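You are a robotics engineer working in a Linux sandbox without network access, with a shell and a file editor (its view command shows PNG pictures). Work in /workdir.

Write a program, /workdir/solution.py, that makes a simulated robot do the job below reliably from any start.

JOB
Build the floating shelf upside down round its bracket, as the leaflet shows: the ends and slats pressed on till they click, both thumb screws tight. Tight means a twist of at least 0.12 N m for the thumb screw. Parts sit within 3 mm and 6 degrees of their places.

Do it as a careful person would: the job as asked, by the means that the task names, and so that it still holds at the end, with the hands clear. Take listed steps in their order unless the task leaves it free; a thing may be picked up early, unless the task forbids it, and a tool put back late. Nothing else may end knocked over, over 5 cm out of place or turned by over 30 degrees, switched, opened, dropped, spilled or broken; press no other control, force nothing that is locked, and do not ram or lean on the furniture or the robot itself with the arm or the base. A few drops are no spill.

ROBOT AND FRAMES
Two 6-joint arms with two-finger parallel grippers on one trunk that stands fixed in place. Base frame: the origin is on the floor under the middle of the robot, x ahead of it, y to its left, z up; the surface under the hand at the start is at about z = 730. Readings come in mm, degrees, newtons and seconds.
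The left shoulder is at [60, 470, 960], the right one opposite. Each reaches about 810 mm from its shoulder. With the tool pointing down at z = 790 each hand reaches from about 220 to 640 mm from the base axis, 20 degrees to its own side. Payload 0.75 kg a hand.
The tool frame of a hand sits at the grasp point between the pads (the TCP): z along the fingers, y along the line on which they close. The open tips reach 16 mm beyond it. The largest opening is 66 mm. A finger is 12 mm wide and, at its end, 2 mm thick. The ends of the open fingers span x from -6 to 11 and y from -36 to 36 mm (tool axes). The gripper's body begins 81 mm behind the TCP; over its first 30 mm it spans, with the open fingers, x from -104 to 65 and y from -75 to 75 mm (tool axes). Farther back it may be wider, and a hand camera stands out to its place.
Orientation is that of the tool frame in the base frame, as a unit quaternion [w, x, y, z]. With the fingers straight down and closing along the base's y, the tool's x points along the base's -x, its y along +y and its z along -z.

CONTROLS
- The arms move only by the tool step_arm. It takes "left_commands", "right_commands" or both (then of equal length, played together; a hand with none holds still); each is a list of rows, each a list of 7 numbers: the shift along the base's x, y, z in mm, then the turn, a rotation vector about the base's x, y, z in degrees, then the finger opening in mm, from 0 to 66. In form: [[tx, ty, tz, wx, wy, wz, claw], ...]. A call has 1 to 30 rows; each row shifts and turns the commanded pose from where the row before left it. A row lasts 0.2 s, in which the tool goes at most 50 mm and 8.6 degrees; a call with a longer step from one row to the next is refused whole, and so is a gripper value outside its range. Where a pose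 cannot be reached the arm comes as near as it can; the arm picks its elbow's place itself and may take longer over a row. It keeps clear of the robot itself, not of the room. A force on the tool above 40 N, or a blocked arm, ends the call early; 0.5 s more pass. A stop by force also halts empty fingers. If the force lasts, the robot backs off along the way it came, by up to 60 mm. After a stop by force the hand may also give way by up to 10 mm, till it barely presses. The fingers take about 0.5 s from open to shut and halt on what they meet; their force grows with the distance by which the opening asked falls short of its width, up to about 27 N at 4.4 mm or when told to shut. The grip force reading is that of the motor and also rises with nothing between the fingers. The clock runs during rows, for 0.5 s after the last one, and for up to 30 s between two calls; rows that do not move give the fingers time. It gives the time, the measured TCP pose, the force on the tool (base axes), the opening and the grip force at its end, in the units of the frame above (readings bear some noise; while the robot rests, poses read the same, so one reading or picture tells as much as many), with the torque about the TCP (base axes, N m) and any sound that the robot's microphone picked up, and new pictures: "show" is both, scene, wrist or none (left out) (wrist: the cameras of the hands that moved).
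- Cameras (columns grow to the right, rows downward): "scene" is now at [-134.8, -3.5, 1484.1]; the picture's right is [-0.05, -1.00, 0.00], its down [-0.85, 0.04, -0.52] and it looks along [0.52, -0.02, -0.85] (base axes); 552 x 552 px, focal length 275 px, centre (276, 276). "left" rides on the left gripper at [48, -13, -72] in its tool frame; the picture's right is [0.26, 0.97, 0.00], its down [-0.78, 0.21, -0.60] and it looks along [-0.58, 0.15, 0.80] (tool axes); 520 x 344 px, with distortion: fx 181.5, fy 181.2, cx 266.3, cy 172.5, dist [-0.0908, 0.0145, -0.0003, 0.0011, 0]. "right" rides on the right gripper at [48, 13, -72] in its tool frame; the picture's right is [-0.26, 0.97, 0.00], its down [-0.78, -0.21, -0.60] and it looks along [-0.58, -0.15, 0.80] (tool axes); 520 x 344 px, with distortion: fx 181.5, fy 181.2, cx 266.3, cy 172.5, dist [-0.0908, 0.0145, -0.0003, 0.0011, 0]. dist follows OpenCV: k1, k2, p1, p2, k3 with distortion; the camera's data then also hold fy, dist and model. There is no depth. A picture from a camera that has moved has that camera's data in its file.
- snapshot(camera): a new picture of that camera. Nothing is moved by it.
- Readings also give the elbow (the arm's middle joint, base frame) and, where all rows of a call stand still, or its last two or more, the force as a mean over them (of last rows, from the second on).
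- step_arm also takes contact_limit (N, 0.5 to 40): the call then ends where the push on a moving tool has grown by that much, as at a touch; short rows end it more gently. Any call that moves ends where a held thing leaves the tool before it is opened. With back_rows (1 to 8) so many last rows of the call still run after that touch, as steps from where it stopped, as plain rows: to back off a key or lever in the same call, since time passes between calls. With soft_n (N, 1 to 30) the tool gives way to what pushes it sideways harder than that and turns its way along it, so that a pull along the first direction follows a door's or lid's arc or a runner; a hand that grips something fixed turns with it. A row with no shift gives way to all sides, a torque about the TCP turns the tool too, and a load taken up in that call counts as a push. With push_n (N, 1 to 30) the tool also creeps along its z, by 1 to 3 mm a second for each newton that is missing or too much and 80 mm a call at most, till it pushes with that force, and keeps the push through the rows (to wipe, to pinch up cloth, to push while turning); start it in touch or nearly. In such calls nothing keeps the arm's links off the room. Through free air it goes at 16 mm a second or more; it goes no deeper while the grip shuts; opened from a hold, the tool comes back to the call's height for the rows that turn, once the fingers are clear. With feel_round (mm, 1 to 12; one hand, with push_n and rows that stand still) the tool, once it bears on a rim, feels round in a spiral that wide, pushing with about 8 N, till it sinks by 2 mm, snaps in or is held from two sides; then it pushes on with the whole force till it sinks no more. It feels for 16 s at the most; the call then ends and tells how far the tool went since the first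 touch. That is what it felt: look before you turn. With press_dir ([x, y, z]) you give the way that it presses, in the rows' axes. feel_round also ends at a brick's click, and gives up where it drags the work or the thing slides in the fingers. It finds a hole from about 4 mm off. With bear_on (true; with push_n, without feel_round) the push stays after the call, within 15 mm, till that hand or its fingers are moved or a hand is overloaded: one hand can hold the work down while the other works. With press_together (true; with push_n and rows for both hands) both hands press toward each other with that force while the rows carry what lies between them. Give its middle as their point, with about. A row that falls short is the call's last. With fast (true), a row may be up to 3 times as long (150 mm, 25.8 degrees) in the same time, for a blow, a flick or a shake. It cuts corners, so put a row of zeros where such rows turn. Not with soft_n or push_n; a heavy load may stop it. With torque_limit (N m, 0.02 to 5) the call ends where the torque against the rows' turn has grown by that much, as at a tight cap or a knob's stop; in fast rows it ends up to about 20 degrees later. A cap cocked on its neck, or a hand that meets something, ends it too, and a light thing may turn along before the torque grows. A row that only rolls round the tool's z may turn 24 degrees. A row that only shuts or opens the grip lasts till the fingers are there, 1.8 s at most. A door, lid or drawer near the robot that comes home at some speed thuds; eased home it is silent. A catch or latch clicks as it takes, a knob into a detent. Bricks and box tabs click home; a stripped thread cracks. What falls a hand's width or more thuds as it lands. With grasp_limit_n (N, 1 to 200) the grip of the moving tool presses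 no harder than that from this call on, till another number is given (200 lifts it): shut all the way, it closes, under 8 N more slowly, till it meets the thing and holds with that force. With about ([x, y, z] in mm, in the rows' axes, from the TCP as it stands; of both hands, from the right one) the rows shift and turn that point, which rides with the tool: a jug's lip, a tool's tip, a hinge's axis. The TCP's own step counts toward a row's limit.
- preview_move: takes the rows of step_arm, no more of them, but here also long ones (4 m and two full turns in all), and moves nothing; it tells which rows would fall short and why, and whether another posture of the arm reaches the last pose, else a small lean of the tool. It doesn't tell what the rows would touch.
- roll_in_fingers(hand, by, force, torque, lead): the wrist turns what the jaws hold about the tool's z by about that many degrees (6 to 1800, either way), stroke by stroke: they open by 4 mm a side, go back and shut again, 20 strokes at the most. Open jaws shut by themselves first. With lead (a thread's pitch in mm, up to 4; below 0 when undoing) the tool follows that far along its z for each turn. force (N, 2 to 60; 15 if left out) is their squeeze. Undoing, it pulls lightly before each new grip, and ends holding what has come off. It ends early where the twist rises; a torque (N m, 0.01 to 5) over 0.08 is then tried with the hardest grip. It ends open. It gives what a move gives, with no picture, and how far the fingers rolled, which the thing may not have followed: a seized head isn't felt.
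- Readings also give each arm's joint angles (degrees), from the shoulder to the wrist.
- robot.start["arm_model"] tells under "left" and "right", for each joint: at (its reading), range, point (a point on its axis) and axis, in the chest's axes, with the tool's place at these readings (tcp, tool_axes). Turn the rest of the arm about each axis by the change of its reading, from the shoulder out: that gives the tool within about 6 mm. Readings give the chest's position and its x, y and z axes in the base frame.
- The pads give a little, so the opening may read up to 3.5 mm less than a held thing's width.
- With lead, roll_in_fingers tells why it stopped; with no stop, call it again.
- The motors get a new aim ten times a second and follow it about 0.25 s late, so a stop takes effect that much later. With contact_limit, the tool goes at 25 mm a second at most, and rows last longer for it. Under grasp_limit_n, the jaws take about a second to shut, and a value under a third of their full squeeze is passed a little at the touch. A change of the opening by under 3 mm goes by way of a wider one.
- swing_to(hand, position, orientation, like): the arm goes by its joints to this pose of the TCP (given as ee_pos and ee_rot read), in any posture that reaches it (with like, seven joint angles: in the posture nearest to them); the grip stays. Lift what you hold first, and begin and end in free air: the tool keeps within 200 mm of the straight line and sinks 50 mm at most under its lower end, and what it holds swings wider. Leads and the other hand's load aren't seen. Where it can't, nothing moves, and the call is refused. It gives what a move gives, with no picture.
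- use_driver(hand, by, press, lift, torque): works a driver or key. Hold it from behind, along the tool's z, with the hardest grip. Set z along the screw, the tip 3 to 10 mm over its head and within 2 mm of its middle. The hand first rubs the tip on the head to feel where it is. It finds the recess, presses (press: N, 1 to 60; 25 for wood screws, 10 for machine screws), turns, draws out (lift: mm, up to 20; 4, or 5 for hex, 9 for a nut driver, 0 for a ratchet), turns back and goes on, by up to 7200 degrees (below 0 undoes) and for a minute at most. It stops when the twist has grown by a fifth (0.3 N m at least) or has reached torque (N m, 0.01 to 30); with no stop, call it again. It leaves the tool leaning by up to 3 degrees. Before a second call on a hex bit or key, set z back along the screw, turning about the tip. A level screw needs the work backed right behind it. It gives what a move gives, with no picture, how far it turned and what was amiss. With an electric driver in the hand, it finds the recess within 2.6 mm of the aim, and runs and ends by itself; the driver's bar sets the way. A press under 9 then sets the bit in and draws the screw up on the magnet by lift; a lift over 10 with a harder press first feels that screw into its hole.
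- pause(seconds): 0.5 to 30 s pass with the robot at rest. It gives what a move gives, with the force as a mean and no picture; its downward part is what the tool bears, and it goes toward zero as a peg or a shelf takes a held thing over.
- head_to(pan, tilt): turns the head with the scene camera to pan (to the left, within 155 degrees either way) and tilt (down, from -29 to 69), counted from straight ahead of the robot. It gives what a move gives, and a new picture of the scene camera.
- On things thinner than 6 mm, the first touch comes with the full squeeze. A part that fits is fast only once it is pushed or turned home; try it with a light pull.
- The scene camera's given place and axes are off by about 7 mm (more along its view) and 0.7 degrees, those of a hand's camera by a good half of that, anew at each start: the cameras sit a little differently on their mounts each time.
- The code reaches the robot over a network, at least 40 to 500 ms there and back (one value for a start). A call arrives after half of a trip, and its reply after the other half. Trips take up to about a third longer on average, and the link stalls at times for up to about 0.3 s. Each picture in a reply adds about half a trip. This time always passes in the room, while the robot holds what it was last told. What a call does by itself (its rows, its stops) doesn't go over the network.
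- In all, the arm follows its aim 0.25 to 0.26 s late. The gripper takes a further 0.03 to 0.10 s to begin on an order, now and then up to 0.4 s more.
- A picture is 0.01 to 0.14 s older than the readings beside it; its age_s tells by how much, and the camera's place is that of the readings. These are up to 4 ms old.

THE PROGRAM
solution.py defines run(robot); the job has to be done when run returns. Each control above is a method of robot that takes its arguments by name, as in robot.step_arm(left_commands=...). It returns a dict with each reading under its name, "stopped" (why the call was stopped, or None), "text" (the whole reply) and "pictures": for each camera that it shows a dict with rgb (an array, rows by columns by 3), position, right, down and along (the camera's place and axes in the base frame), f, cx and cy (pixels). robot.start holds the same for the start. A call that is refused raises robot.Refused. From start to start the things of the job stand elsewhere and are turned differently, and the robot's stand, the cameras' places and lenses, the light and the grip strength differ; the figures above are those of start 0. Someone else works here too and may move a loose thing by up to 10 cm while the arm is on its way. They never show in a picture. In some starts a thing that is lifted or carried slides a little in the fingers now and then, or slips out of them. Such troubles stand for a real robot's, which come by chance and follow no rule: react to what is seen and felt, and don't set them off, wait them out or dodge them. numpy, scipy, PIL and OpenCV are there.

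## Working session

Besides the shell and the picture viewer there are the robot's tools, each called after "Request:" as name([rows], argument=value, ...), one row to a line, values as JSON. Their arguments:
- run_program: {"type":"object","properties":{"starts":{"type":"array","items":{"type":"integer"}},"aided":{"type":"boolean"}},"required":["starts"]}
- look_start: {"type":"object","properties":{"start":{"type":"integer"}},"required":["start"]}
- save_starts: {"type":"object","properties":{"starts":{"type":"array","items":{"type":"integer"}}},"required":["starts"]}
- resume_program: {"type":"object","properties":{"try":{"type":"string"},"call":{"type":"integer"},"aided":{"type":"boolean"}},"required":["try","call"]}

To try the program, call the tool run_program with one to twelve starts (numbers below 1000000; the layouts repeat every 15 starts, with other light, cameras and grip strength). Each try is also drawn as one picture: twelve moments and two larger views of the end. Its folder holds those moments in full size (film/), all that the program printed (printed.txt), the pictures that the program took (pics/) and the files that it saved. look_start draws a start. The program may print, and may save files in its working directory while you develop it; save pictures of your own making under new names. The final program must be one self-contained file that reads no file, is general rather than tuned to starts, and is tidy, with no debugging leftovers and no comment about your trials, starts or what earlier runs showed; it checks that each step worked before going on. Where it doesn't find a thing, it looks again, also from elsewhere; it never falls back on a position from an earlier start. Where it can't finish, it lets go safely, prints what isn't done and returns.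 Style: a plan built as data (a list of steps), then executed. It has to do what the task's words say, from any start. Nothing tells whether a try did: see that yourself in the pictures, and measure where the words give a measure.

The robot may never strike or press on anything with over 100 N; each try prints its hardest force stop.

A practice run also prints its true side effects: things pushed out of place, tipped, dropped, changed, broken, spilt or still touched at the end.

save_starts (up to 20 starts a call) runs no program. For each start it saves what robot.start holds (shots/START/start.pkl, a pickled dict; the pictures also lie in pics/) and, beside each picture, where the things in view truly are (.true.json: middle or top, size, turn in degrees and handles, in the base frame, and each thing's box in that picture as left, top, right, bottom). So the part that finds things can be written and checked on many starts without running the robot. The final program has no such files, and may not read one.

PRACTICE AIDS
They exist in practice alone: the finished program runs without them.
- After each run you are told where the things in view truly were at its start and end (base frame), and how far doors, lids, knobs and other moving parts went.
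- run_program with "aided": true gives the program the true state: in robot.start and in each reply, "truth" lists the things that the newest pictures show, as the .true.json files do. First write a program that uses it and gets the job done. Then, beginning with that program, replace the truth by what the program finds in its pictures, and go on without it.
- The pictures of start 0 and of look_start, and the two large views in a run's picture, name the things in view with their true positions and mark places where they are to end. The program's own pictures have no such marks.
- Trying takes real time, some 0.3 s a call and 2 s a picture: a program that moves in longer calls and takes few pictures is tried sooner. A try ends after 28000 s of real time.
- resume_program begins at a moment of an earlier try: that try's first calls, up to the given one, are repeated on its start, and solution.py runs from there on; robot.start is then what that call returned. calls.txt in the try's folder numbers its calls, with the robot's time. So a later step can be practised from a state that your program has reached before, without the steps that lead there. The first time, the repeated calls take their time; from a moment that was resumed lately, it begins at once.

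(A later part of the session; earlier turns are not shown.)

```bash
cd /workdir; cat src/j_*
```

```text
# ---------------------------------------------------------------- taking, carrying and leaving parts

EASY_LEG, DETOUR_COST, BRINK = 7.0, 1.5, 340.0


def outward(arm, place):
    """The level direction from an arm's shoulder to a pose. Joints have the least play that way."""
    return unit((place[:3, 3] - shoulder(arm.hand)) * (1, 1, 0))


def load(arm, force, point):
    """The force and torque at the tool that make a force at some point."""
    return np.r_[force, np.cross(point - arm.pose[:3, 3], force)]


def tool_for(arm, place):
    return place @ inverse(arm.held.link.value)


def holds(arm, width):
    return abs(arm.width + 1.2 - width) < min(2.5, width / 2)


def take_hold(arm, part, grasp, refuge):
    part.put(part.pose, arm)
    arm.held, part.grasp, part.refuge, part.misfit, part.stuck = part, grasp, refuge, False, False
    part.square_to_pads()


def pick(bench, arm, part, grasp):
    """Shuts the fingers on a part, after a look from the side and two on the way down.

    A shift along its length shows only from the side, so a part that has moved is seen from there again.
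    """
    park(bench, arm.other)
    for _ in range(3):
        look_from(bench, arm, part.middle, not_along(part.length))
        bench.check(arm, part, 3)
        seen, away = carry(part.pose, part.shape.corners), Z - 0.2 * outward(arm, part.pose)
        travel(bench, arm, moved(part.pose @ grasp.pose, 65 * away), 12)
        bench.check(arm, part, 0.7)
        if norm(carry(part.pose, part.shape.corners) - seen).max() < 4:
            break
    tightness = Stop(bench, part, part.pose).extra(None, GRASPS[part.shape].index(grasp))
    if tightness == np.inf:
        raise Trouble(f"there is no room for the fingers round the {part.name}")
    bench.knocked |= tightness >= BRUSHING
    arm.opening = opening_for(bench, part.pose @ grasp.pose, grasp.width, part, part)[0]
    arm.glide(moved(part.pose @ grasp.pose, 30 * Z + 2 * away), rest=1)
    bench.check(arm, part, 0.5)
    target = part.pose @ grasp.pose
    for height in (18, 6, 0):
        arm.glide(moved(target, height * Z), 5)
    arm.go(target, grasp.within, 4, tries=6)
    say('at', part.name, gap(target, arm.pose))
    arm.grip(0)
    say('width', arm.width, arm.squeeze)
    if not holds(arm, grasp.width):
        let_go(bench, arm)
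        raise Trouble(f"the fingers missed the {part.name}")
    in_bush = part.shape is SCREW and part.on is bench.panel
    take_hold(arm, part, grasp, part.pose)
    if in_bush:
        back_out(arm)


def back_out(arm):
    """Turns the held screw back while it is raised a little, for the thread of its bush may have caught it."""
    screw = arm.held
    tools = [tool_for(arm, screw.pose @ shift(z=angle / 15) @ turn(Z, angle)) for angle in range(3, 37, 3)]
    if tools := list(itertools.takewhile(lambda tool: strain(arm, tool) < np.inf, tools)):
        arm.through(tools, rest=1)
    say('back out', len(tools), tru(arm, 'screw', 'panel'))


def let_go(bench, arm, on=None):
    """Opens the fingers no wider than they need, draws them off, and only then opens them wide."""
    part, arm.held = arm.held, None
    if part is bench.panel:
        part.put(shift(*part.pose[:2, 3], BOARD_Z) @ turn(Z, heading(part.pose)))
    elif part:
        part.put(part.pose, on)
    arm.grip(opening_for(bench, arm.pose, arm.width + 1.2, part, part)[0] if part else arm.width + 10)
    arm.glide(moved(arm.pose, 45 * Z), 6)
    arm.grip(FULL_OPENING)


def draw_in(bench, arm):
    """Takes the held part away from the table's edge, as low as there is room."""
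    points = np.r_[carry(arm.pose, hand_points(arm.width)), carry(arm.held.pose, arm.held.shape.points)]
    for height, angle in itertools.product((10, 20, 30, 40), fan(20, 40, 55)):
        way = rotation_of(angle * Z) @ bench.board.pose[:3, 1] * -80
        steps = height * Z + np.outer(np.linspace(0, 1, 11), way)
        tools = np.array([moved(arm.pose, step) for step in steps])
        if strain(arm, tools).max() < np.inf and min(room(bench, points + step) for step in steps[1:]) > 4:
            arm.through([moved(arm.pose, share * height * Z) for share in np.linspace(0, 1, 2 + height // 10)[1:-1]] + list(tools))
            return


def lift(bench, arm):
    """Raises the held part and looks at it. A screw that fell near the table's edge would roll off."""
    top = arm.pose[2, 3] + 60
    if arm.held.shape is SCREW and carry(inverse(bench.board.pose), arm.held.middle)[1] > BRINK:
        draw_in(bench, arm)
    arm.glide(moved(arm.pose, (top - arm.pose[2, 3]) * Z), 8, rest=1)
    return bench.look(arm)


def check_grip(part, view):
    """Gives up a hold in which a part has swung or slid far. Setting it down brings it back."""
    share, count = agreement([view], part)
    if share < 0.35 and count > 80:
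        part.link.value = inverse(part.grasp.pose)
        raise Trouble(f"the {part.name} has shifted in the fingers")


def hand_over(bench, taker, grasp, place, refuge):
    """Has the other hand hold its part at a pose in the air, and takes it from there."""
    giver, part = taker.other, taker.other.held
    travel(bench, giver, tool_for(giver, place), 8)
    bench.look(giver)
    taker.opening = FULL_OPENING
    travel(bench, taker, part.pose @ grasp.pose @ shift(z=-STAND_OFF), 12)
    for back, size in ((70, 4), (35, 2), (18, 1.2)):
        taker.glide(part.pose @ grasp.pose @ shift(z=-back), 8, rest=1)
        view = bench.look(taker, {part: seen_from(grasp.pose @ PINCH, np.repeat([size, 0.6 * size], 3))})
        taker.opening = min(grasp.width + 16, FULL_OPENING) if back < 70 else FULL_OPENING
    if agreement([view], part)[0] < 0.4:
        raise Trouble(f"the {part.name} is not seen well in the {giver.hand} hand")
    target = part.pose @ grasp.pose
    taker.glide(target, 4)
    taker.go(target, 2, 4)
    say('at', part.name, gap(target, taker.pose))
    taker.grip(0)
    if not holds(taker, grasp.width):
        raise Trouble(f"the {taker.hand} hand missed the {part.name}")
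    giver.held = None
    take_hold(taker, part, grasp, refuge)
    giver.grip(opening_for(bench, giver.pose, giver.width + 1.2, part, part)[0])
    giver.glide(giver.pose @ shift(z=-STAND_OFF), 8)
    park(bench, giver)
    bench.look(taker)


def set_out(bench, leg):
    """Gets a part off the bench and into the hand of a leg."""
    part, arm, grasp, bench.leg = leg.start.part, leg.arm, leg.grasp, leg
    say('LEG', part.name, leg.cost, arm.hand, type(leg.start).__name__, gap(np.eye(4), grasp.pose).round(), leg.goal.place[:3, 3], heading(leg.goal.place))
    if isinstance(leg.start, Passing):
        _, given, place = leg.start.ways[bench.arms.index(arm), GRASPS[part.shape].index(grasp)]
        pick(bench, arm.other, part, given)
        check_grip(part, lift(bench, arm.other))
        hand_over(bench, arm, grasp, place, leg.goal.place)
    else:
        pick(bench, arm, part, grasp)
        check_grip(part, lift(bench, arm))
    if bench.knocked:
        confirm_panel(bench, arm.other)
        park(bench, arm.other)


def put_down(bench, arm, place):
    """Sets the held part down lightly, and looks where it has come to lie."""
    part, away = arm.held, Z - 0.15 * outward(arm, place)
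    if part.shape is SCREW and (hole := hole_near(bench, place[:3, 3])):
        stand_screw(bench, arm, hole, place)
        return
    travel(bench, arm, tool_for(arm, moved(place, 50 * away)), 12)
    for height in (25, 10, 3):
        bench.look(arm)
        arm.glide(tool_for(arm, moved(place, height * away)), 5)
    for _ in range(3):
        height = part.pose[2, 3] - place[2, 3]
        arm.through([tool_for(arm, moved(place, height * Z))] * 2, push=load(arm, -2 * Z, part.middle))
        if part.pose[2, 3] - place[2, 3] > height - 0.8:
            break
    aside = (part.pose - place)[:3, 3] * (1, 1, 0)
    let_go(bench, arm)
    part.put(moved(place, aside))
    bench.check(arm, part, 1.8)


def starts_of(bench, part):
    """The ways to get hold of a part: as it lies, or else by way of the other hand."""
    start = Stop(bench, part, part.pose)
    yield start
    yield Passing(start)


def in_zone(part, zone):
    return any(body.shape.clearance(carry(inverse(body.pose) @ part.pose, part.shape.points)).min() < 0 for body in zone)


def way_out(bench, part, zone):
    """A leg that takes a part to a free spot outside a zone, which is a list of bodies."""
    return next((leg for start in starts_of(bench, part) if (leg := best_detour(start, zone)).arm), None)


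def move(bench, leg):
    set_out(bench, leg)
    put_down(bench, leg.arm, leg.goal.place)


def clear(bench, zone, parts):
    """Carries off those of some parts that lie in a zone and can be moved. Tells whether there were any."""
    count = 0
    for part in parts:
        if in_zone(part, zone) and (leg := way_out(bench, part, zone)):
            move(bench, leg)
            count += 1
    return count > 0


def make_room(bench, part):
    """Carries off the loose things that keep the hands from a part. Tells whether there were any."""
    alone, others = Stop(bench, part, part.pose), [other for other in bench.loose() if other is not part]
    alone.apart = alone.apart + others
    for _, grasp in sorted(ranked(alone, 0) + ranked(alone, 1), key=lambda choice: choice[0])[:10]:
        if clear(bench, [Body(HAND_ZONE, [Link(part.pose @ grasp.pose)])], others):
            return True
    return False


def pushes(bench, part):
    """Ways to push a part with shut fingers: a cost, the arm, the tool's first pose and the stroke."""
    points, hand = carry(part.pose, part.shape.points), hand_points(0)
    floor, steps = points[:, 2].min(), np.arange(0, 200, 2)[:, None]
    points = points[points[:, 2] > floor + 3]
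    for way, height in itertools.product(ring(0, 0, 0, 1, 16), (3, 7, 12)):
        spots = np.r_[part.middle[:2], floor + height] - steps * way
        near = part.shape.clearance(carry(inverse(part.pose), spots))
        rooms = [room(bench, points + reach * way + 9 * Z * (reach == 35), part) for reach in (10, 20, 30, 35)]
        if near.min() < 0 and min(rooms) > -1:
            start = spots[np.flatnonzero(near < 12).max()]
            goal = carry(inverse(bench.board.pose), part.middle + 35 * way)
            tools = np.array([shift(*start) @ turn(Z, roll) @ turn(Y, lean) @ DOWN @ FINGER_TIPS
                              for roll in range(0, 360, 30) for lean in (0, 20, -20)])
            for arm in bench.arms:
                costs = strain(arm, tools) + strain(arm, shift(*45 * way) @ tools)
                for k in np.argsort(costs)[:min(np.isfinite(costs).sum(), 8)]:
                    held = carry(tools[k], hand)
                    free = min(room(bench, held), *(room(bench, held + reach * way, part) for reach in (15, 30, 45)))
                    if free > 1 and off_trunk(bench, tools[k]) > 0.3:
                        cost = costs[k] + 6 / free + norm(goal * (2, 1, 0)) / 12 - min(rooms[-1], 12) / 2
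                        yield cost + bench.random.uniform(0, 3), arm, tools[k], 45 * way


def nudge(bench, part):
    """Pushes a part that no hand can take toward free room, so that it comes to lie otherwise."""
    if push := min(pushes(bench, part), key=lambda push: push[0], default=None):
        _, arm, tool, stroke = push
        say('NUDGE', part.name, _, arm.hand, tool[:3, 3], stroke, tru(arm, part.name[:4]))
        park(bench, arm.other)
        travel(bench, arm, moved(tool, 60 * Z), 8)
        bench.look(arm)
        arm.grip(0)
        for place, stride in ((moved(tool, 15 * Z), 6), (tool, 3), (moved(tool, stroke), 3), (moved(tool, 0.8 * stroke + 60 * Z), 6)):
            arm.glide(place, stride)
        arm.grip(FULL_OPENING)


def best_route(bench, parts, goals):
    """The first leg of the best way to one of some stops: straight, by a free spot, or from hand to hand."""
    for starts in zip(*[starts_of(bench, part) for part in parts]):
        leg = Leg(np.inf)
        if isinstance(starts[0], Stop) or parts[0].shape is SCREW:
            for start, goal in itertools.product(starts, goals):
                leg = cheapest([leg, best_leg(start, goal, leg.cost)])
        if leg.cost > EASY_LEG:
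            detour = cheapest(best_detour(start, [], goals) for start in starts)
            leg = cheapest([leg, detour._replace(cost=detour.cost + DETOUR_COST)])
        if leg.arm:
            return leg
    return Leg(np.inf)


def fetch(bench, name, seat, lift_by=0.0):
    """Gets a loose part into a hand that reaches its seat. Gives the arm, and the seat turned to suit."""
    for _ in range(5):
        parts = bench.loose(name)
        seats, zone = alike(parts[0].shape, seat), [Body(parts[0].shape.surround(8), [bench.panel.link, Link(seat)])]
        clear(bench, zone, [part for part in bench.loose() if part.name != name])
        first = [part for part in parts if in_zone(part, zone)] or [part for part in parts if tilt(part.pose) > 60]
        for group in (first[:1], parts):
            goals = [Stop(bench, (group or parts)[0], bench.panel.pose @ each, True, lift_by) for each in seats]
            if (leg := best_route(bench, group, goals)).arm:
                break
        else:
            if any(make_room(bench, part) for part in parts):
                continue
            if parts[0].stuck:
                nudge(bench, parts[0])
            for part in parts:
                part.lose()
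                part.stuck = True
            raise Trouble(f"no hand can bring the {name} to its place")
        set_out(bench, leg)
        if leg.goal in goals:
            return leg.arm, seats[goals.index(leg.goal)]
        put_down(bench, leg.arm, leg.goal.place)
    raise Trouble(f"the {name} did not get to its place")


def drag(bench, target):
    """Slides the panel over the board toward a pose."""
    panel = bench.panel
    leg = best_leg(Stop(bench, panel, panel.pose), Stop(bench, panel, target, lift=80))
    if leg.arm is None:
        raise Trouble("no hand can slide the panel")
    arm, bench.leg, bench.bracket.fast = leg.arm, leg, False
    pick(bench, arm, panel, leg.grasp)
    goal = tool_for(arm, target)
    goal[2, 3] = arm.pose[2, 3]
    arm.glide(goal, 5, rest=2)
    arm.glide(moved(goal, (goal - arm.pose)[:3, 3] * (0.7, 0.7, 0)), 2, rest=2)
    let_go(bench, arm)
    bench.check(arm, panel, 3)
```

```bash
cd /workdir; cat src/h_*; cat src/m_*
```

```text
# ---------------------------------------------------------------- grasps, reach and room

LEAFLET_X = 262.0
TRUNK = Shape([(-300, 183, -900, 900, 762, 832)] + [(-100, 175, y - 100, y + 100, 832, 1000) for y in (-470, 470)])


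def finger_points():
    """Points on a finger's skin, in the finger's own axes."""
    points = []
    for back in (0, 2, 4, 7, 10, 14, 19, 25, 32, 40, 49, 59):
        for share in np.linspace(0, 1, 4 + back // 10):
            x = -1.5 - 0.36 * back + share * (10 + 0.56 * back)
            outer = 2 + (0.22 + 0.22 * share) * back
            points += [(x, 16.3 - back, out) for out in np.linspace(0.08 * back, outer, 2 + back // 14)]
    return np.array(points)


def box_points(box, spacing):
    ticks = [np.linspace(low, high, int((high - low) / spacing) + 2) for low, high in zip(box[::2], box[1::2])]
    points = np.array(list(itertools.product(*ticks)))
    return points[(np.isclose(points, box[::2]) | np.isclose(points, box[1::2])).any(1)]


FINGER_POINTS = finger_points()
HAND_BOXES = [(-104, 62, -25, 25, -136, -100), (-20, 18, -75, 75, -115, -73), (18, 66, -30, 30, -100, -62)]
HAND_POINTS = np.concatenate([box_points(box, 14) for box in HAND_BOXES])
HAND_SHAPE = Shape([(-104, 65, -75, 75, -125, -81), (30, 68, -34, 34, -81, -62)])
HAND_ZONE = Shape([np.add(box, (-12, 12) * 3) for box in (*HAND_BOXES, (-20, 20, -35, 35, -75, 16))])
IN_THE_AIR = np.array([pose(matrix, (380, 0, 950)) for matrix in Rotation.random(2500, random_state=0).as_matrix()])
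STAND_OFF, CAMERA = 130.0, (48, 0, -72)
BRUSHING, FINGER_TIPS = 20.0, shift(-3.5, 0, -16.3)


def hand_points(opening):
    return np.concatenate([carry(finger_pose(side, opening), FINGER_POINTS) for side in (-1, 1)] + [HAND_POINTS])


OPEN_HAND = hand_points(FULL_OPENING)


class Grasp:
    """A pose of the tool in a part's axes, the width that it holds, and how unwelcome it is."""

    def __init__(self, place, width, cost, droop=0.0, within=2.0, steady=True):
        self.pose, self.width, self.cost, self.droop, self.within, self.steady = place, width, cost, droop, within, steady


def grasps(closing, width, spots, approach, angles, **traits):
    """Grasps at some spots (x, y, z, cost), coming from a fan of directions round the closing axis."""
    result = []
    for (*spot, cost), angle, side in itertools.product(spots, angles, (1, -1)):
        along = rotation_of(closing * angle) @ approach
        axes = np.stack([np.cross(closing * side, along), closing * side, along], 1)
        result.append(Grasp(pose(axes, spot) @ inverse(PINCH), width, cost + (angle / 30) ** 2, **traits))
    return result


def flat_grasps(shape, closing, width, spots, angles):
    """Grasps at some spots (x, z, cost) of a part that lies on either side."""
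    return [grasp for side in (1, -1) for grasp in grasps(
        closing, width, [(x, side * (deep - shape.high[1]), z, cost + deep / 4) for x, z, cost in spots for deep in (8, 10)],
        -side * Y, angles)]


def knob_grasps(closing):
    """Grasps of a screw's knob. Those cost more in which the knob hides the shank from the hand's camera."""
    result = grasps(closing, 22.4, [(0, 0, 27.5, 0), (0, 0, 30, 1), (0, 0, 24.5, 2)], -Z, fan(15, 28, 38, 48))
    for grasp in result:
        aside = np.degrees(np.arccos(unit(carry(grasp.pose, CAMERA))[2]))
        grasp.cost += np.interp(aside, (24, 33), (2.5, 0))
    return result


def fan(*angles):
    return [0, *(side * angle for angle in angles for side in (-1, 1))]


FAN, FLAT_FAN = fan(10, 18, 25, 30, 35), fan(12, 24, 34)
GRASPS = {
    RIB: grasps(Y, 12, [(x, 0, z, z > 25) for x in (-19, 19) for z in (22, 28)] + [(-36, 0, 24, 3), (36, 0, 24, 3)], -Z, FAN)
    + flat_grasps(RIB, Z, 37, [(x, 18.5, abs(x) / 40) for x in (-26, -14, 14, 26)], FLAT_FAN)
    + flat_grasps(RIB, X, 41.5, [(x, z, 1) for x in (-27.25, 27.25) for z in (32, 35)], FLAT_FAN),
    END: grasps(Y, 14, [(x, 0, z, z > 20) for x in (-22, 22) for z in (18, 24)] + [(-42, 0, 20, 3), (42, 0, 20, 3)], -Z, FAN)
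    + flat_grasps(END, Z, 32, [(x, 16, 0) for x in (-14, 14)], FLAT_FAN),
    SPAR: grasps(Y, 12, [(x, 0, z, abs(x) / 30 + (z > 20)) for x in (-85, -30, 30, 85) for z in (18, 24)], -Z, FAN)
    + flat_grasps(SPAR, Z, 32, [(x, 16, abs(x) / 40) for x in (-85, -30, 30, 85)], FLAT_FAN)
    + flat_grasps(SPAR, X, 46.8, [(x, z, 3) for x in (-30, 30) for z in (3, 7)], FLAT_FAN),
    BRACKET: grasps(X, 4, [(-48, y, 17, abs(y) / 15) for y in (-20, 20)], -Z, FAN, droop=0.6),
    SLAT: grasps(Y, 55, [(x, 0, 8.5, abs(x) / 20) for x in (-30, 0, 30)], -Z, FAN[:5], droop=0.3, within=1.2)
    + grasps(Y, 55, [(x, 0, 7.5, abs(x) / 10) for x in (-90, -60, 60, 90)], -Z, FAN[:5], droop=0.3, within=1.2, steady=False)
    + grasps(Y, 55, [(x, 0, -2, abs(x) / 30) for x in (-60, -30, 0, 30, 60)], Z, FAN[:5], droop=0.3, within=1.2)
    + flat_grasps(SLAT, Z, 6, [(x, 3, 0) for x in (-60, 60)], FLAT_FAN),
    SCREW: [grasp for closing in ring(0, 0, 0, 1, 24)[:12]
            for grasp in knob_grasps(closing) + grasps(closing, 5, [(0, 0, 9, 0)], Z, fan(18, 33, 48, 68, 90))],
    PANEL: grasps(X, 8, [(56, y, 36, abs(y) / 100) for y in range(-150, 151, 50)], -Z, FAN)
    + grasps(Y, 47.3, [(x, y, z, 2) for x in (-36, 0) for y in (-30, 30) for z in (12.5, 13.8)], -Z, FAN),
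}
GRASPS[DRILLED] = GRASPS[SLAT]


def alike(shape, place):
    """The poses in which a shape looks the same as in this one."""
    return [place @ turn(Z, angle) for angle in range(0, 360, {SCREW: 30, BRACKET: 360}.get(shape, 180))]


def strain(arm, tool):
    """How near a pose, or each of a stack, is to the limits of an arm: infinite beyond them."""
    joints = arm.joints_for(tool)
    cost = (np.maximum(75 - joints[..., 2], 0) / 22) ** 2 + (np.maximum(40 - joints[..., 4], 0) / 15) ** 2
    return np.where(((joints > EASY_LOW) & (joints < EASY_HIGH)).all(-1), cost, np.inf)


def room(bench, points, *apart):
    """How far some points stay from the table, the robot, the leaflet and the things on the bench."""
    result = min(points[:, 2].min() - TABLE_Z, TRUNK.clearance(carry(inverse(bench.trunk), points)).min())
    if bench.board.found:
        result = min(result, LEAFLET_X - carry(inverse(bench.board.pose), points)[:, 0].max())
    points = points[points[:, 2] < TABLE_Z + 130]
    for body in bench.bodies if len(points) else ():
        if body not in apart and not isinstance(getattr(body, "on", None), Arm):
            result = min(result, body.shape.clearance(carry(inverse(body.pose), points)).min())
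    return result


def off_trunk(bench, tool):
    """How far a hand that comes down to a pose stays from the robot, which takes its fingers to be open."""
    points = carry(inverse(bench.trunk) @ tool, OPEN_HAND)
    return min(TRUNK.clearance(points + height * (Z - 0.1 * X)).min() for height in (0, 30, 65))


def opening_for(bench, tool, width, body, *apart):
    """The opening that leaves the most room between the fingers, a body and all else, and that room."""
    choices = []
    for opening in np.unique(np.minimum(width + np.array([5, 8, 11, 15]), FULL_OPENING)):
        points = carry(tool, hand_points(opening))
        own = body.shape.clearance(carry(inverse(body.pose), points)).min()
        choices.append((opening, min(room(bench, points, *apart), own) if own > 0.3 else -9))
    return max(choices, key=lambda choice: np.ceil(2 * choice[1]) + choice[0] / 100)


class Stop:
    """A pose at which a part is to be taken or left, and what each grasp costs each arm there."""

    def __init__(self, bench, part, place, seat=False, lift=0.0):
        self.bench, self.part, self.place, self.lift, self.rooms = bench, part, place, lift, {}
        self.apart = [part]
        self.tools = place @ np.array([grasp.pose for grasp in GRASPS[part.shape]])
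        self.costs = np.array([strain(arm, self.tools) * (1 if seat else 0.5) for arm in bench.arms])
        self.costs += [BRUSHING * (seat and not grasp.steady) for grasp in GRASPS[part.shape]]
        self.costs[:, tilt(self.tools) < 127] = np.inf
        for leg in bench.failed_legs:
            if leg.start.part.shape is part.shape:
                unlike = norm((self.tools - place @ leg.grasp.pose)[:, :3, :3].reshape(-1, 9))
                self.costs[bench.arms.index(leg.arm)] += 0.5 * np.exp(-(unlike / 0.4) ** 2)

    def extra(self, _, index):
        """What a grasp costs besides, for lack of room. As a last resort a finger may brush something."""
        if index not in self.rooms:
            width = GRASPS[self.part.shape][index].width
            tool = moved(self.tools[index], Z * self.lift)
            body = Body(self.part.shape, [Link(moved(self.place, Z * self.lift))])
            clear = off_trunk(self.bench, tool)
            shut = room(self.bench, carry(tool, hand_points(width)), *self.apart)
            free = min(clear, shut, opening_for(self.bench, tool, width, body, *self.apart)[1]) if clear > 0.3 else -9
            self.rooms[index] = np.inf if free < -2.5 else 2 / free if free > 0.3 else BRUSHING + 4 * (0.3 - free)
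        return self.rooms[index]


def hands_apart(still, width, moving, opening):
    """How far a hand that comes to a pose along its fingers stays from one that holds still."""
    points = np.concatenate([carry(inverse(still) @ moving @ shift(z=-back), hand_points(opening)) for back in (0, 25)])
    fingers = min(FINGER.clearance(carry(inverse(finger_pose(side, width)), points)).min() for side in (-1, 1))
    return min(fingers, HAND_SHAPE.clearance(points).min() - 18)


class Passing:
    """Stands for a stop at which one hand takes a part that it then passes to the other, turned over."""

    def __init__(self, stop):
        self.stop, self.bench, self.part, self.place, self.ways = stop, stop.bench, stop.part, stop.place, {}
        self.givers = [list(itertools.islice(ranked(stop, side), 12)) for side in (1, 0)]
        self.costs = np.array([np.full(len(stop.tools), givers[0][0] + 4 if givers else np.inf) for givers in self.givers])

    def extra(self, side, index):
        if (side, index) not in self.ways:
            taker, taken, best = self.bench.arms[side], GRASPS[self.part.shape][index], (np.inf,)
            for cost, given in self.givers[side]:
                cost -= self.givers[side][0][0]
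                if cost < best[0] and given.pose[:3, 2] @ taken.pose[:3, 2] < 0.1:
                    apart = min(hands_apart(a.pose, a.width, b.pose, b.width + 16) for a, b in ((given, taken), (taken, given)))
                    if apart > 4 and cost + 12 / apart < best[0]:
                        awkward, place = meeting_place((taker.other, given), (taker, taken))
                        best = min(best, (cost + 12 / apart + awkward, given, place), key=lambda way: way[0])
            self.ways[side, index] = best
        return self.ways[side, index][0]


def meeting_place(*holds):
    """The cost and the pose of a part in the air where both arms hold it most easily, each from its side."""
    middle = np.mean([(grasp.pose @ PINCH)[:3, 3] for _, grasp in holds], 0)
    places, costs = IN_THE_AIR @ shift(*-middle), 0
    for arm, grasp in holds:
        tools = places @ grasp.pose
        costs = costs + 0.5 * strain(arm, tools) + 0.1 * strain(arm, tools @ shift(z=-STAND_OFF))
        costs = costs + 2 * (1 + tools[:, 1, 2] * SIDES[arm.hand]) + (abs(arm.joints_for(tools)[:, 3]) / 120) ** 4
    best = np.nan_to_num(costs, nan=np.inf, posinf=np.inf).argmin()
    return np.nan_to_num(costs[best], nan=np.inf, posinf=np.inf), places[best]


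def ranked(stop, side):
    """The grasps that an arm can use at a stop, each with its cost, roughly the best first."""
    choices = GRASPS[stop.part.shape]
    costs = stop.costs[side] + [grasp.cost for grasp in choices]
    usable = [k for k in np.argsort(costs)[:np.isfinite(costs).sum()] if np.isfinite(stop.extra(side, k))]
    return sorted(((costs[k] + stop.extra(side, k), choices[k]) for k in usable), key=lambda choice: choice[0])


Leg = collections.namedtuple("Leg", "cost arm grasp start goal", defaults=(None,) * 4)


def cheapest(legs):
    return min(legs, key=lambda leg: leg.cost, default=Leg(np.inf))


def best_leg(start, goal, limit=np.inf):
    """The best arm and grasp with which to carry a part from one stop to another."""
    choices = GRASPS[start.part.shape]
    costs, best = start.costs + goal.costs + [grasp.cost for grasp in choices], Leg(np.inf)
    for side, index in zip(*np.unravel_index(np.argsort(costs, None), costs.shape)):
        cost = costs[side, index]
        if cost >= min(best.cost, limit):
            break
        for stop in (start, goal):
            cost += stop.extra(side, index) if cost < min(best.cost, limit) else 0
        if cost < min(best.cost, limit):
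            best = Leg(cost, start.bench.arms[side], choices[index], start, goal)
    return best


Hole = collections.namedtuple("Hole", "base place depth")


def holes(bench):
    """The holes of the block and the bushes of the seated slat in which no screw stands."""
    slats = [part for part in bench.parts if part.shape is DRILLED and part.fast]
    every = [Hole(bench.panel, slat.link.value @ shift(x, 0, 6), THREAD_START) for slat in slats for x in ARMS]
    every += [Hole(bench.block, shift(*at), BLOCK_DEPTH) for at in BLOCK_HOLES]
    screws = [part for part in bench.parts if part.shape is SCREW and not isinstance(part.on, Arm)]
    return [hole for hole in every if all(norm((standing_in(hole) - part.pose)[:2, 3]) > 18 for part in screws)]


def standing_in(hole):
    return hole.base.pose @ hole.place @ shift(z=-hole.depth)


def hole_near(bench, point):
    return next((hole for hole in holes(bench) if norm(standing_in(hole)[:2, 3] - point[:2]) < 10), None)


def resting_places(bench, part):
    """Upright poses in which a part may be left: a screw in a hole, and the bracket on its rail."""
    board = bench.board.pose
    if part.shape is SCREW:
        return np.array([place for hole in holes(bench) for place in alike(SCREW, standing_in(hole))]).reshape(-1, 4, 4)
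    if part.shape is BRACKET:
        return board @ np.array([shift(x, y) for x in (-104, -98) for y in range(-45, 46, 9)])
    headings = np.array([turn(Z, angle) for angle in range(0, 360, 15)])
    places = np.array([shift(x, y) for x in range(-160, 161, 16) for y in range(-384, 385, 16)])[:, None] @ headings
    reach = abs(places[..., :2, :2] @ part.shape.corners[:, :2].T + places[..., :2, 3:]).max(-1)
    return board @ places[(reach < (172, 397)).all(-1)]


def free_spots(bench, part, keep_out):
    """Poses in which a part may be left with room round it, each with a cost for being tight."""
    places, upright = resting_places(bench, part), part.shape not in (SCREW, BRACKET)
    places = places[bench.random.permutation(len(places))[:8000]]
    rim = box_points((*np.c_[part.shape.low, part.shape.high][:2].ravel(), 4, 16), 14) if upright else part.shape.points[::3]
    points = places[:, None, :3, 3] + rim @ places[:, :3, :3].transpose(0, 2, 1)
    obstacles = [other for other in bench.parts if other is not part and (part.shape is not SCREW or other in bench.loose())]
    obstacles += keep_out + [Body(Shape(RAILS), bench.board.chain), bench.block] * upright
    free = np.full(len(places), 60.0)
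    for body in obstacles:
        free = np.minimum(free, body.shape.clearance(carry(inverse(body.pose), points.reshape(-1, 3))).reshape(-1, len(rim)).min(1))
    return [(25 / left, place) for left, place in zip(free, places) if left > (7 if upright else 1.5)]


def best_detour(start, keep_out, onward=()):
    """The best leg to a free spot. Its cost includes that of going on from there to one of some stops."""
    bench, part, options = start.bench, start.part, []
    own = np.array([grasp.cost for grasp in GRASPS[part.shape]])
    for cost, place in free_spots(bench, part, keep_out)[:1200]:
        stop, cost = Stop(bench, part, place), cost + norm(place[:3, 3] - start.place[:3, 3]) / 300
        later = min(((stop.costs + goal.costs + own).min() for goal in onward), default=0)
        options.append((cost + later + (start.costs + stop.costs + own).min(), cost, stop))
    best = Leg(np.inf)
    for tried, (least, cost, stop) in enumerate(sorted(options, key=lambda option: option[0])):
        if least >= best.cost - 0.5 or (tried > 50 and best.arm) or tried > 400:
            break
        leg = best_leg(start, stop, best.cost - cost)
        if leg.arm:
            cost += leg.cost
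            cost += cheapest(best_leg(stop, goal, best.cost - cost) for goal in onward).cost if onward else 0
            best = cheapest([best, leg._replace(cost=cost)])
    return best


def travel(bench, arm, target, within=4.0):
    """Takes an arm through free air to a pose, in the lowest arc that clears everything."""
    goal = arm.joints_for(target)
    if np.isnan(goal).any():
        raise Trouble(f"the {arm.hand} arm does not reach")
    points = hand_points(max(arm.width, arm.opening))[::3]
    if arm.held:
        points = np.r_[points, carry(arm.held.link.value, arm.held.shape.points[::4])]
    least = min(room(bench, carry(arm.pose, points)) - 2, room(bench, carry(target, points)) - 2, 18)
    shares = np.linspace(0, 1, 61)[:, None]
    for rise in (0, 3, 6, 10, 15, 22):
        along = ((shares - 0.12) / 0.76).clip(0, 1) if rise else shares
        arc = np.minimum(np.minimum(shares, 1 - shares) / 0.12, 1)
        path = arm.joints + (goal - arm.joints) * along - arc * (0, rise, 0, 0, -rise, 0)
        tools = [arm.true_pose(joints) for joints in path]
        if room(bench, np.concatenate([carry(tool, points) for tool in tools[2:-2:2]])) > least:
            break
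    steps = np.array([gap(a, b) for a, b in zip(tools, tools[1:])])
    way = np.r_[0, np.cumsum(np.maximum(norm(steps[:, :3]) / (30 if arm.held else 42), norm(steps[:, 3:]) / 8))]
    count = int(way[-1] + 2)
    ticks = np.interp(np.arange(1, count + 1), [0, 1, count - 1, count], [0, 0.5, count - 1.5, count - 1])
    rows = np.array([np.interp(ticks * way[-1] / (count - 1), way, column) for column in path.T]).T
    arm.follow(list(rows), rest=1)
    arm.go(target, within)


def park(bench, arm):
    place = shift(270, 500 * SIDES[arm.hand], 960) @ DOWN
    if arm.miss(place) > 60:
        travel(bench, arm, place, 30)
# ---------------------------------------------------------------- the plan

PANEL_X, TRIES = 16.0, 8
PRESSES = {END: [((0, 0, 32), 0)]}
PRESSES.update({shape: [((x, 0, 6), rub) for rub in (0, 3, 5) for x in (150, -150)] for shape in SLATS})


def reach_cost(bench, place):
    """How hard the work is for the arms with the panel in a pose."""
    total, bush_costs = 0, []
    for step in PLAN:
        if step.act is fit:
            part = next(part for part in bench.kit if part.name == step.name)
            costs = np.array([Stop(bench, part, place @ seat, True).costs for seat in alike(part.shape, step.seat)])
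            costs += [grasp.cost for grasp in GRASPS[part.shape]]
            if step.how is seat_slat:
                costs += Stop(bench, part, part.pose).costs
            total += min(costs.min(), 40)
            bush_costs += [costs.min((0, 2)).sum()] * (part.shape is SCREW)
    return total + min(bush_costs) + winding_cost(bench, place) + min(winding_cost(bench, place @ shift(12)), 6)


def winding_cost(bench, place):
    """The strain of holding the tool straight over each thumb screw, with the panel in a pose."""
    tools = [np.array(alike(SCREW, place @ bush @ shift(z=20) @ DOWN)) for bush in BUSHES.values()]
    return sum(min(strain(arm, each).min() for arm in bench.arms) for each in tools)


def lane_to(bench, target, part):
    """What must be free of a part for the panel to slide to a pose, and for the hands to work there."""
    margin = {END: 16, SCREW: 16, RIB: 4, SPAR: 4}.get(part.shape, 1)
    return [Body(PANEL.surround(margin), [Link(between(bench.panel.pose, target, share))]) for share in (0.1, 0.5, 1)]


def panel_target(bench):
    """Where on the board the panel is best reached, with the fewest things in its way."""
    options = [bench.board.pose @ shift(PANEL_X, y) for y in range(-30, 61, 5)]
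    costs = [reach_cost(bench, place) + 1.5 * sum(in_zone(part, lane_to(bench, place, part)) for part in bench.loose())
             for place in options]
    say('targets', np.round(costs, 1))
    return options[np.argmin(costs)]


def perched(bench):
    """The thumb screws that hang on the edge of their block, from where they may fall and roll out of reach."""
    necks = {part: carry(inverse(bench.block.pose) @ part.pose, [18 * Z]) for part in bench.loose("thumb screw")}
    return [part for part, neck in necks.items()
            if tilt(part.pose) < 30 and BLOCK.clearance(neck)[0] < 9 and norm((neck - BLOCK_HOLES)[:, :2]).min() > 6]


def secure_screw(bench, _):
    if not (leg := way_out(bench, perched(bench)[0], [])):
        raise Trouble("there is no other place for the thumb screw")
    move(bench, leg)


def screws_are_safe(bench, step):
    return bench.tries[step.what] > 1 or not perched(bench)


def panel_is_sure(bench, _):
    return not (bench.knocked and bench.panel.found)


def panel_is_near(bench, step):
    if bench.target is None:
        return False
    begun = any(part.seat is not None for part in bench.kit)
    miss = gap(bench.target, bench.panel.pose)
    if (begun and bench.tries[step.what] > 2) or any(part.shape in SLATS and part.seat is not None for part in bench.kit):
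        return True
    return norm(miss[:2]) < 9 + 9 * begun and abs(miss[5]) < 4 + 4 * begun and winding_cost(bench, bench.panel.pose) < np.inf


def bring_panel(bench, _):
    """Clears the panel's way and slides it. What could not be cleared is pushed along, and sought anew."""
    if bench.target is None:
        bench.target = panel_target(bench)
    lanes = {part: lane_to(bench, bench.target, part) for part in bench.loose()}
    for part, lane in lanes.items():
        clear(bench, lane, [part])
    drag(bench, bench.target)
    for part, lane in lanes.items():
        if in_zone(part, lane):
            part.lose()


def lies_in(bench, part, seat):
    """Whether a part lies in a seat, or a slat or the bracket near enough to be slid there."""
    if part.shape is BRACKET:
        misses = carry(inverse(bench.panel.pose @ seat) @ part.pose, TIPS) - TIPS
        return ((misses > (MOUTH + 3, -8, -8)) & (misses < 8)).all()
    misses = carry(part.pose, part.shape.corners) - carry(seat_for(bench, part, seat), part.shape.corners)
    slack = 7 if part.shape in SLATS else 2.5
    return not part.misfit and norm(misses[:, :2]).max() < slack and abs(misses[:, 2]).max() < slack + 1


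def settle(bench, part, seat):
    """Takes a part to be in a seat. One that has yet to click or to be lined up stays as it was seen."""
    unsure = part.shape in (*PRESSES, BRACKET) and not part.fast
    part.put(part.pose if unsure else seat_for(bench, part, seat), bench.panel)
    part.seat = seat


def fit(bench, step):
    """Brings a part to its seat and seats it, unless it lies there already. What has clicked stays."""
    part = next((part for part in bench.loose(step.name) if lies_in(bench, part, step.seat)), None)
    if part is None:
        job = Seating(bench, *fetch(bench, step.name, step.seat, step.lift))
        part = job.part
        try:
            step.how(job)
        finally:
            if job.clicked and part.shape in PRESSES:
                part.fast = True
                settle(bench, part, step.seat)
                if job.arm.held:
                    let_go(bench, job.arm, bench.panel)
    settle(bench, part, step.seat)


def press_home(bench, step):
    """Presses on a part till it clicks, or is found to have clicked before."""
    part = bench.part_in(step.seat)
    clicked = any(press(bench, part, *way) for way in PRESSES[part.shape])
    part.fast = clicked or bench.clicks > len(bench.clicked)
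    if not part.fast:
        locate(bench, part, (6, 1.5, 3, 2))
        part.seat, part.misfit = None, True
        raise Trouble(f"the {part.name} did not click")
    settle(bench, part, step.seat)


def line_up(bench, _):
    bench.bracket.fast = lined_up(bench)
    if not bench.bracket.fast:
        slide_again(bench)


def needs_no_lining_up(bench, step):
    return bench.bracket.fast or bench.tries[step.what] > 3 or bench.drilled.on is bench.panel


def push_bracket(bench, _):
    """Under its slat the bracket is hardly seen, so one that may have been pushed out is pushed back."""
    for y in ARMS:
        push_flush(bench, y)
    bench.bracket.fast = True


def needs_no_push(bench, step):
    return bench.bracket.fast or bench.tries[step.what] > 1


def is_fitted(bench, step):
    return bench.part_in(step.seat) is not None


def is_fast(bench, step):
    return is_fitted(bench, step) and bench.part_in(step.seat).fast


Step = collections.namedtuple("Step", "what act done name seat how lift", defaults=(None, None, None, 0.0))
ACROSS = turn(Z, 90)
END_SEATS = {"right": shift(-4, DOWELS[0], 10), "left": shift(-4, DOWELS[1], 10)}
SLAT_SEATS = {"plain slat": shift(24, 0, 42) @ ACROSS, "drilled slat": shift(-32, 0, 42) @ ACROSS}
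BRACKET_SEAT = shift(-9, 0, 10.3)
BUSHES = {"right": shift(-32, ARMS[0], 48), "left": shift(-32, ARMS[1], 48)}
PLAN = [
    Step("find the board and the panel", lambda bench, _: get_bearings(bench), lambda bench, _: bench.surveyed),
    Step("make sure of the panel's place", lambda bench, _: confirm_panel(bench), panel_is_sure),
    Step("find the parts", lambda bench, _: find_missing(bench), lambda bench, _: not bench.missing()),
    Step("stand the thumb screws safely", secure_screw, screws_are_safe),
    Step("slide the panel within reach of both hands", bring_panel, panel_is_near),
    *[Step(f"set the {side} rib in its groove", fit, is_fitted, "rib", shift(-4, y, 5), seat_rib)
      for side, y in zip(("right", "middle", "left"), GROOVES)],
    Step("set the spar across the ribs", fit, is_fitted, "spar", shift(-4, 0, 10) @ ACROSS, seat_spar),
    *[step for side, seat in END_SEATS.items() for step in (
        Step(f"set the {side} end on its dowels", fit, is_fitted, "end", seat, seat_end),
        Step(f"press the {side} end till it clicks", press_home, is_fast, "end", seat))],
    Step("slide the bracket through the spar", fit, is_fitted, "bracket", BRACKET_SEAT, seat_bracket),
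    Step("line the bracket up", line_up, needs_no_lining_up, "bracket", BRACKET_SEAT),
    *[step for name, seat in SLAT_SEATS.items() for step in (
        Step(f"set the {name} on its dowels", fit, is_fitted, name, seat, seat_slat, 7.0),
        Step(f"press the {name} till it clicks", press_home, is_fast, name, seat))],
    Step("push the bracket flush", push_bracket, needs_no_push),
    *[step for side, seat in BUSHES.items() for step in (
        Step(f"put the {side} thumb screw in", fit, is_fitted, "thumb screw", seat, seat_screw, -THREAD_START),
        Step(f"tighten the {side} thumb screw", tighten, is_fast, "thumb screw", seat))],
]


def free_hand(bench, arm):
    """Gets a hand empty and clear after some trouble. A part that it still holds is put back."""
    part = arm.held
    arm.send([], rest=3)
    if part and not holds(arm, part.grasp.width):
        arm.held = None
        part.lose()
    if arm.held and part is not bench.panel and part.refuge is not None:
        refuge, part.refuge = part.refuge, None
        if arm.pose[2, 3] < BOARD_Z + 100:
            lift(bench, arm)
        put_down(bench, arm, refuge)
    elif arm.pose[2, 3] < BOARD_Z + 90 or arm.held:
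        let_go(bench, arm)


def recover(bench):
    """Frees the hands. One that has come up to the other's part draws back first."""
    for arm in sorted(bench.arms, key=lambda arm: arm.held is not None):
        for _ in range(3):
            try:
                if not arm.held and norm((arm.pose - arm.other.pose)[:3, 3]) < 2 * STAND_OFF:
                    arm.grip(arm.width + 16)
                    arm.glide(arm.pose @ shift(z=-STAND_OFF / 2), 8)
                    park(bench, arm)
                free_hand(bench, arm)
                arm.opening = FULL_OPENING
                park(bench, arm)
                arm.pin_command()
                break
            except Exception as trouble:
                print("While freeing a hand:", trouble)
                say('TROUBLE2', trouble, '' if isinstance(trouble, Trouble) else traceback.format_exc())


def next_step(bench):
    for part in bench.unsteady():
        if part.absences > 1:
            say('ABSENT', part.name)
            part.lose()
            bench.knocked = True
    return next((step for step in PLAN if not step.done(bench, step)), None)


def run(robot):
    bench = Bench(robot)
    tries = bench.tries
    for _ in range(4 * len(PLAN)):
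        step, bench.leg = next_step(bench), None
        if step is None or tries[step.what] == TRIES:
            break
        say('STEP', step.what)
        try:
            step.act(bench, step)
            tries[step.what] = 0 if step.done(bench, step) else tries[step.what] + 1
        except Exception as trouble:
            print(f"Could not {step.what}: {trouble}")
            say('TROUBLE', step.what, trouble, '' if isinstance(trouble, Trouble) else traceback.format_exc())
            tries[step.what] += 1
            bench.failed_legs += [bench.leg] if bench.leg else []
            bench.knocked |= bench.leg is not None or step.seat is not None
            recover(bench)
    for arm in bench.arms:
        try:
            park(bench, arm)
        except Trouble as trouble:
            print("While clearing the hands:", trouble)
    undone = [step.what for step in PLAN if not step.done(bench, step)]
    print("Not done: " + "; ".join(undone) if undone else "The shelf is built, and both thumb screws are tight.")
```

```bash
cd /workdir; cat dev/mc2.py; cat dev/st.py; cat src/c_*
```

```text
exec(open('/workdir/dev/st.py').read())
import re
L=[int(m[1]) for m in re.finditer(r'look (\d+) ',open('runs/046_start2002/dev.txt').read())]
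b=state(46,2002,L[-1]); p=b.missing('thumb screw')[0]
for x,y,fl,a in [(90,20,739,83),(192,304,730,298),(78,221,739,45),(194,298,730,117),(107,68,739,14),(174,295,739,118),(90,69,739,171),(186,265,730,106),(183,335,730,0),(183,335,730,30)]:
    spot=carry(b.board.pose,(x,y,0)); p.put(shift(*spot[:2],fl+11.2)@turn(Z,a)@turn(Y,90)@shift(*-KNOB))
    t=time.process_time(); A=list(pushes(b,p)); t=time.process_time()-t
    if A: c,arm,tool,st=min(A,key=lambda a:a[0]); print(x,y,a,len(A),'%.1fs'%t,round(c,1),arm.hand,st.round(),(tool@inverse(FINGER_TIPS))[:3,3]-p.middle,tilt(tool))
    else: print(x,y,a,'none %.1fs'%t)
__name__='x'
exec(open('/workdir/dev/dry.py').read())
def state(run,s,n):
    "the bench as the program knew it after look n"
    d=f'/workdir/runs/{run:03d}_start{s}'; b=fake(s%15); seen=set()
    D=pickle.load(open(f'{d}/v{n:03d}.pkl','rb'))
    for k in range(n,0,-1):
        e=pickle.load(open(f'{d}/v{k:03d}.pkl','rb'))
        if e['hand'] not in seen: seen.add(e['hand']); a=getattr(b,e['hand']); a.errors=e['errors']; a.mount.value=e['mount']
        if len(seen)==2: break
    for p in b.kit: p.found=False
    b.board.put(D['board']); b.block.put(D.get('block',D['board']@BLOCK_PLACE))
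    for nm,P,on in D['parts']:
        p=b.missing(nm)[0]; p.put(P,b.panel if on=='panel' else None)
        if on=='panel':
            st=[t for t in PLAN if t.name==nm and norm((t.seat-p.link.value)[:2,3])<8]
            if st: p.seat=st[0].seat; p.fast=True
    b.target=b.panel.pose
    return b
def why(b,p,top=14):
    s=Stop(b,p,p.pose); G=GRASPS[p.shape]; rows=[]
    print(p.name,'board',carry(inverse(b.board.pose),p.middle).round(),'trunk',carry(inverse(b.trunk),p.middle).round(),round(heading(p.pose)),round(tilt(p.pose)),'down:',(tilt(s.tools)>127).sum(),'reach',np.isfinite(s.costs).sum(1))
    for k in np.nonzero(np.isfinite(s.costs).any(0))[0]:
        t=s.tools[k]; o,r=opening_for(b,t,G[k].width,p,p); pts=carry(t,hand_points(o))
        cl={q.name:q.shape.clearance(carry(inverse(q.pose),pts)).min() for q in b.bodies if q is not p}; cl['table']=pts[:,2].min()-TABLE_Z
        w=min(cl,key=cl.get); rows.append((min(r,off_trunk(b,t)),k,(G[k].pose@PINCH)[:3,3].round(),t[:3,2].round(2),t[:3,0].round(1),s.costs[:,k].round(1),round(r,1),w,round(off_trunk(b,t),1)))
    for r in sorted(rows,key=lambda r:-r[0])[:top]: print(' ',*r[1:])
def views_of(run,s,ns,b):
    out=[]
    for n in ns:
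        e=pickle.load(open(f'/workdir/runs/{run:03d}_start{s}/v{n:03d}.pkl','rb')); t=Link(e['tool'])
        pic=dict(rgb=e['rgb'],f=e['focal'][0],fy=e['focal'][1],cx=e['centre'][0]+.5,cy=e['centre'][1]+.5,dist=e['dist'])
        v=View(pic,[t,Link(e['mount'])],b.bodies,[Body(FINGER,[t,Link(finger_pose(sd,e['width']))],1.0) for sd in (-1,1)]); out.append(v)
    return out
# ---------------------------------------------------------------- the parts
# Each part's origin is the middle of its foot, with x along its length and z up. The panel,
# the bracket and the board have y along their length and x away from the robot.

TABLE_Z, BOARD_Z = 730.0, 739.0
BLOCK_DEPTH, THREAD_START, THREAD_END = 20.0, 14.0, 20.0
GROOVES, DOWELS, ARMS = (-60, 0, 60), (-163, 163), (-110, 110)

RAILS = [(-82, -72, -130, 130, 0, 8.5), (-115, -105, -388, -198, 0, 12), (105, 115, -388, -198, 0, 12)]
STOCK = [(128, 160, 265, 385, 0, 24)] + [(-170, 170, y - 27.5, y + 27.5, 12, 18) for y in (-248, -338)]
BOARD, STOCKED = (Shape([(-175, 175, -400, 400, -9, 0), *RAILS, *stock]) for stock in ([], STOCK))
BLOCK_PLACE, BLOCK_HOLES = shift(144, 325), [(0, y, 24) for y in (-30, 30)]
BLOCK = Shape([(-16, 16, -60, 60, 0, 24)], holes=[(*at, 3.5) for at in BLOCK_HOLES])
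PANEL = Shape([(-60, 60, -170, 170, 0, 10), (52, 60, -170, 170, 10, 48)],
              [(-52.4, 44.4, y - 6.35, y + 6.35, 5, 11) for y in GROOVES],
              pins=[(x, y, 3, 10, 16) for x in (-39, 31) for y in DOWELS])
RIB = Shape([(-48, 48, -6, 6, 0, 37)], [(-6.5, 6.5, -7, 7, 21, 38)])
SPAR = Shape([(-150, 150, -6, 6, 0, 32)], [(x - 6.6, x + 6.6, -7, 7, -1, 17.7) for x in GROOVES]
             + [(x - 8.4, x + 8.4, -7, 7, 8.2, 25) for x in ARMS])
END = Shape([(-55.6, 55.6, -7, 7, 0, 32)], pins=[(x, 0, 3, 32, 36.5) for x in (-28, 28)])
BRACKET_HOLES = [(-22.7, y, 23.5) for y in ARMS]
BRACKET = Shape([(-50, -46, -152, 152, 0, 31)] + [(-46, 50, y - 7.5, y + 7.5, 8.5, 23.5) for y in ARMS],
                holes=[(*at, 4.0) for at in BRACKET_HOLES])
SLAT = Shape([(-170, 170, -27.5, 27.5, 0, 6)], holes=[(x, 0, 6, 3.3) for x in DOWELS])
DRILLED = Shape([(-170, 170, -27.5, 27.5, 0, 6)],
                holes=[(x, 0, 6, 3.3) for x in DOWELS] + [(x, 0, 6, r) for x in ARMS for r in (3, 6.5)])
SLATS = (SLAT, DRILLED)
SCREW = Shape(pins=[(0, 0, 2.5, 0, 20), (0, 0, 11.2, 20, 31)])
KIT = [("panel", PANEL, 1), ("rib", RIB, 3), ("spar", SPAR, 1), ("end", END, 2), ("bracket", BRACKET, 1),
       ("plain slat", SLAT, 1), ("drilled slat", DRILLED, 1), ("thumb screw", SCREW, 2)]

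# How each part may rest, and on what heights.
UPRIGHT, FLAT, HEADLONG = np.eye(4), turn(X, 90), turn(X, 180)
RESTS = {
    PANEL: [(UPRIGHT, BOARD_Z)],
    SCREW: [(UPRIGHT, BOARD_Z)],
    BRACKET: [(UPRIGHT, BOARD_Z), (turn(Y, 4.9), BOARD_Z), (turn(Y, 4.9), TABLE_Z)],
    **{shape: list(itertools.product((UPRIGHT, HEADLONG), (BOARD_Z + 12, BOARD_Z))) for shape in SLATS},
    **{shape: list(itertools.product((UPRIGHT, FLAT), (BOARD_Z, TABLE_Z, BOARD_Z + 10))) for shape in (SPAR, END, RIB)},
}

# A finger's own axes are the tool's x, the tool's z, and outward from its pad.
FINGER = Shape(
    lines=[((-1.25, 16.35, 0), (-23.57, -45.66, 6.22)), ((-1.25, 16.0, 0.07), (8.3, 16.38, 0)),
           ((8.38, 16.64, 1.87), (17.84, -29.73, 22.06))],
    hulls=[[(-1.2, 16, 0.1), (8.2, 16, 0.1), (-1.2, 16, 1.8), (8.2, 16, 1.8), (-26, -53, 7), (-26, -53, 16),
            (15, -38, 5.5), (20, -42, 26), (-12, -57, 27), (15, -57, 7)],
           np.r_[ring(21, -50, 7, 7.5, 8), ring(21, -50, 26, 7.5, 8)], corners((-16, 19.5, -82, -56, 7, 27))])


def finger_pose(side, opening):
    return pose(np.array([[1, 0, 0], [0, 0, side], [0, 1, 0]]), (0, side * opening / 2, 0))
```

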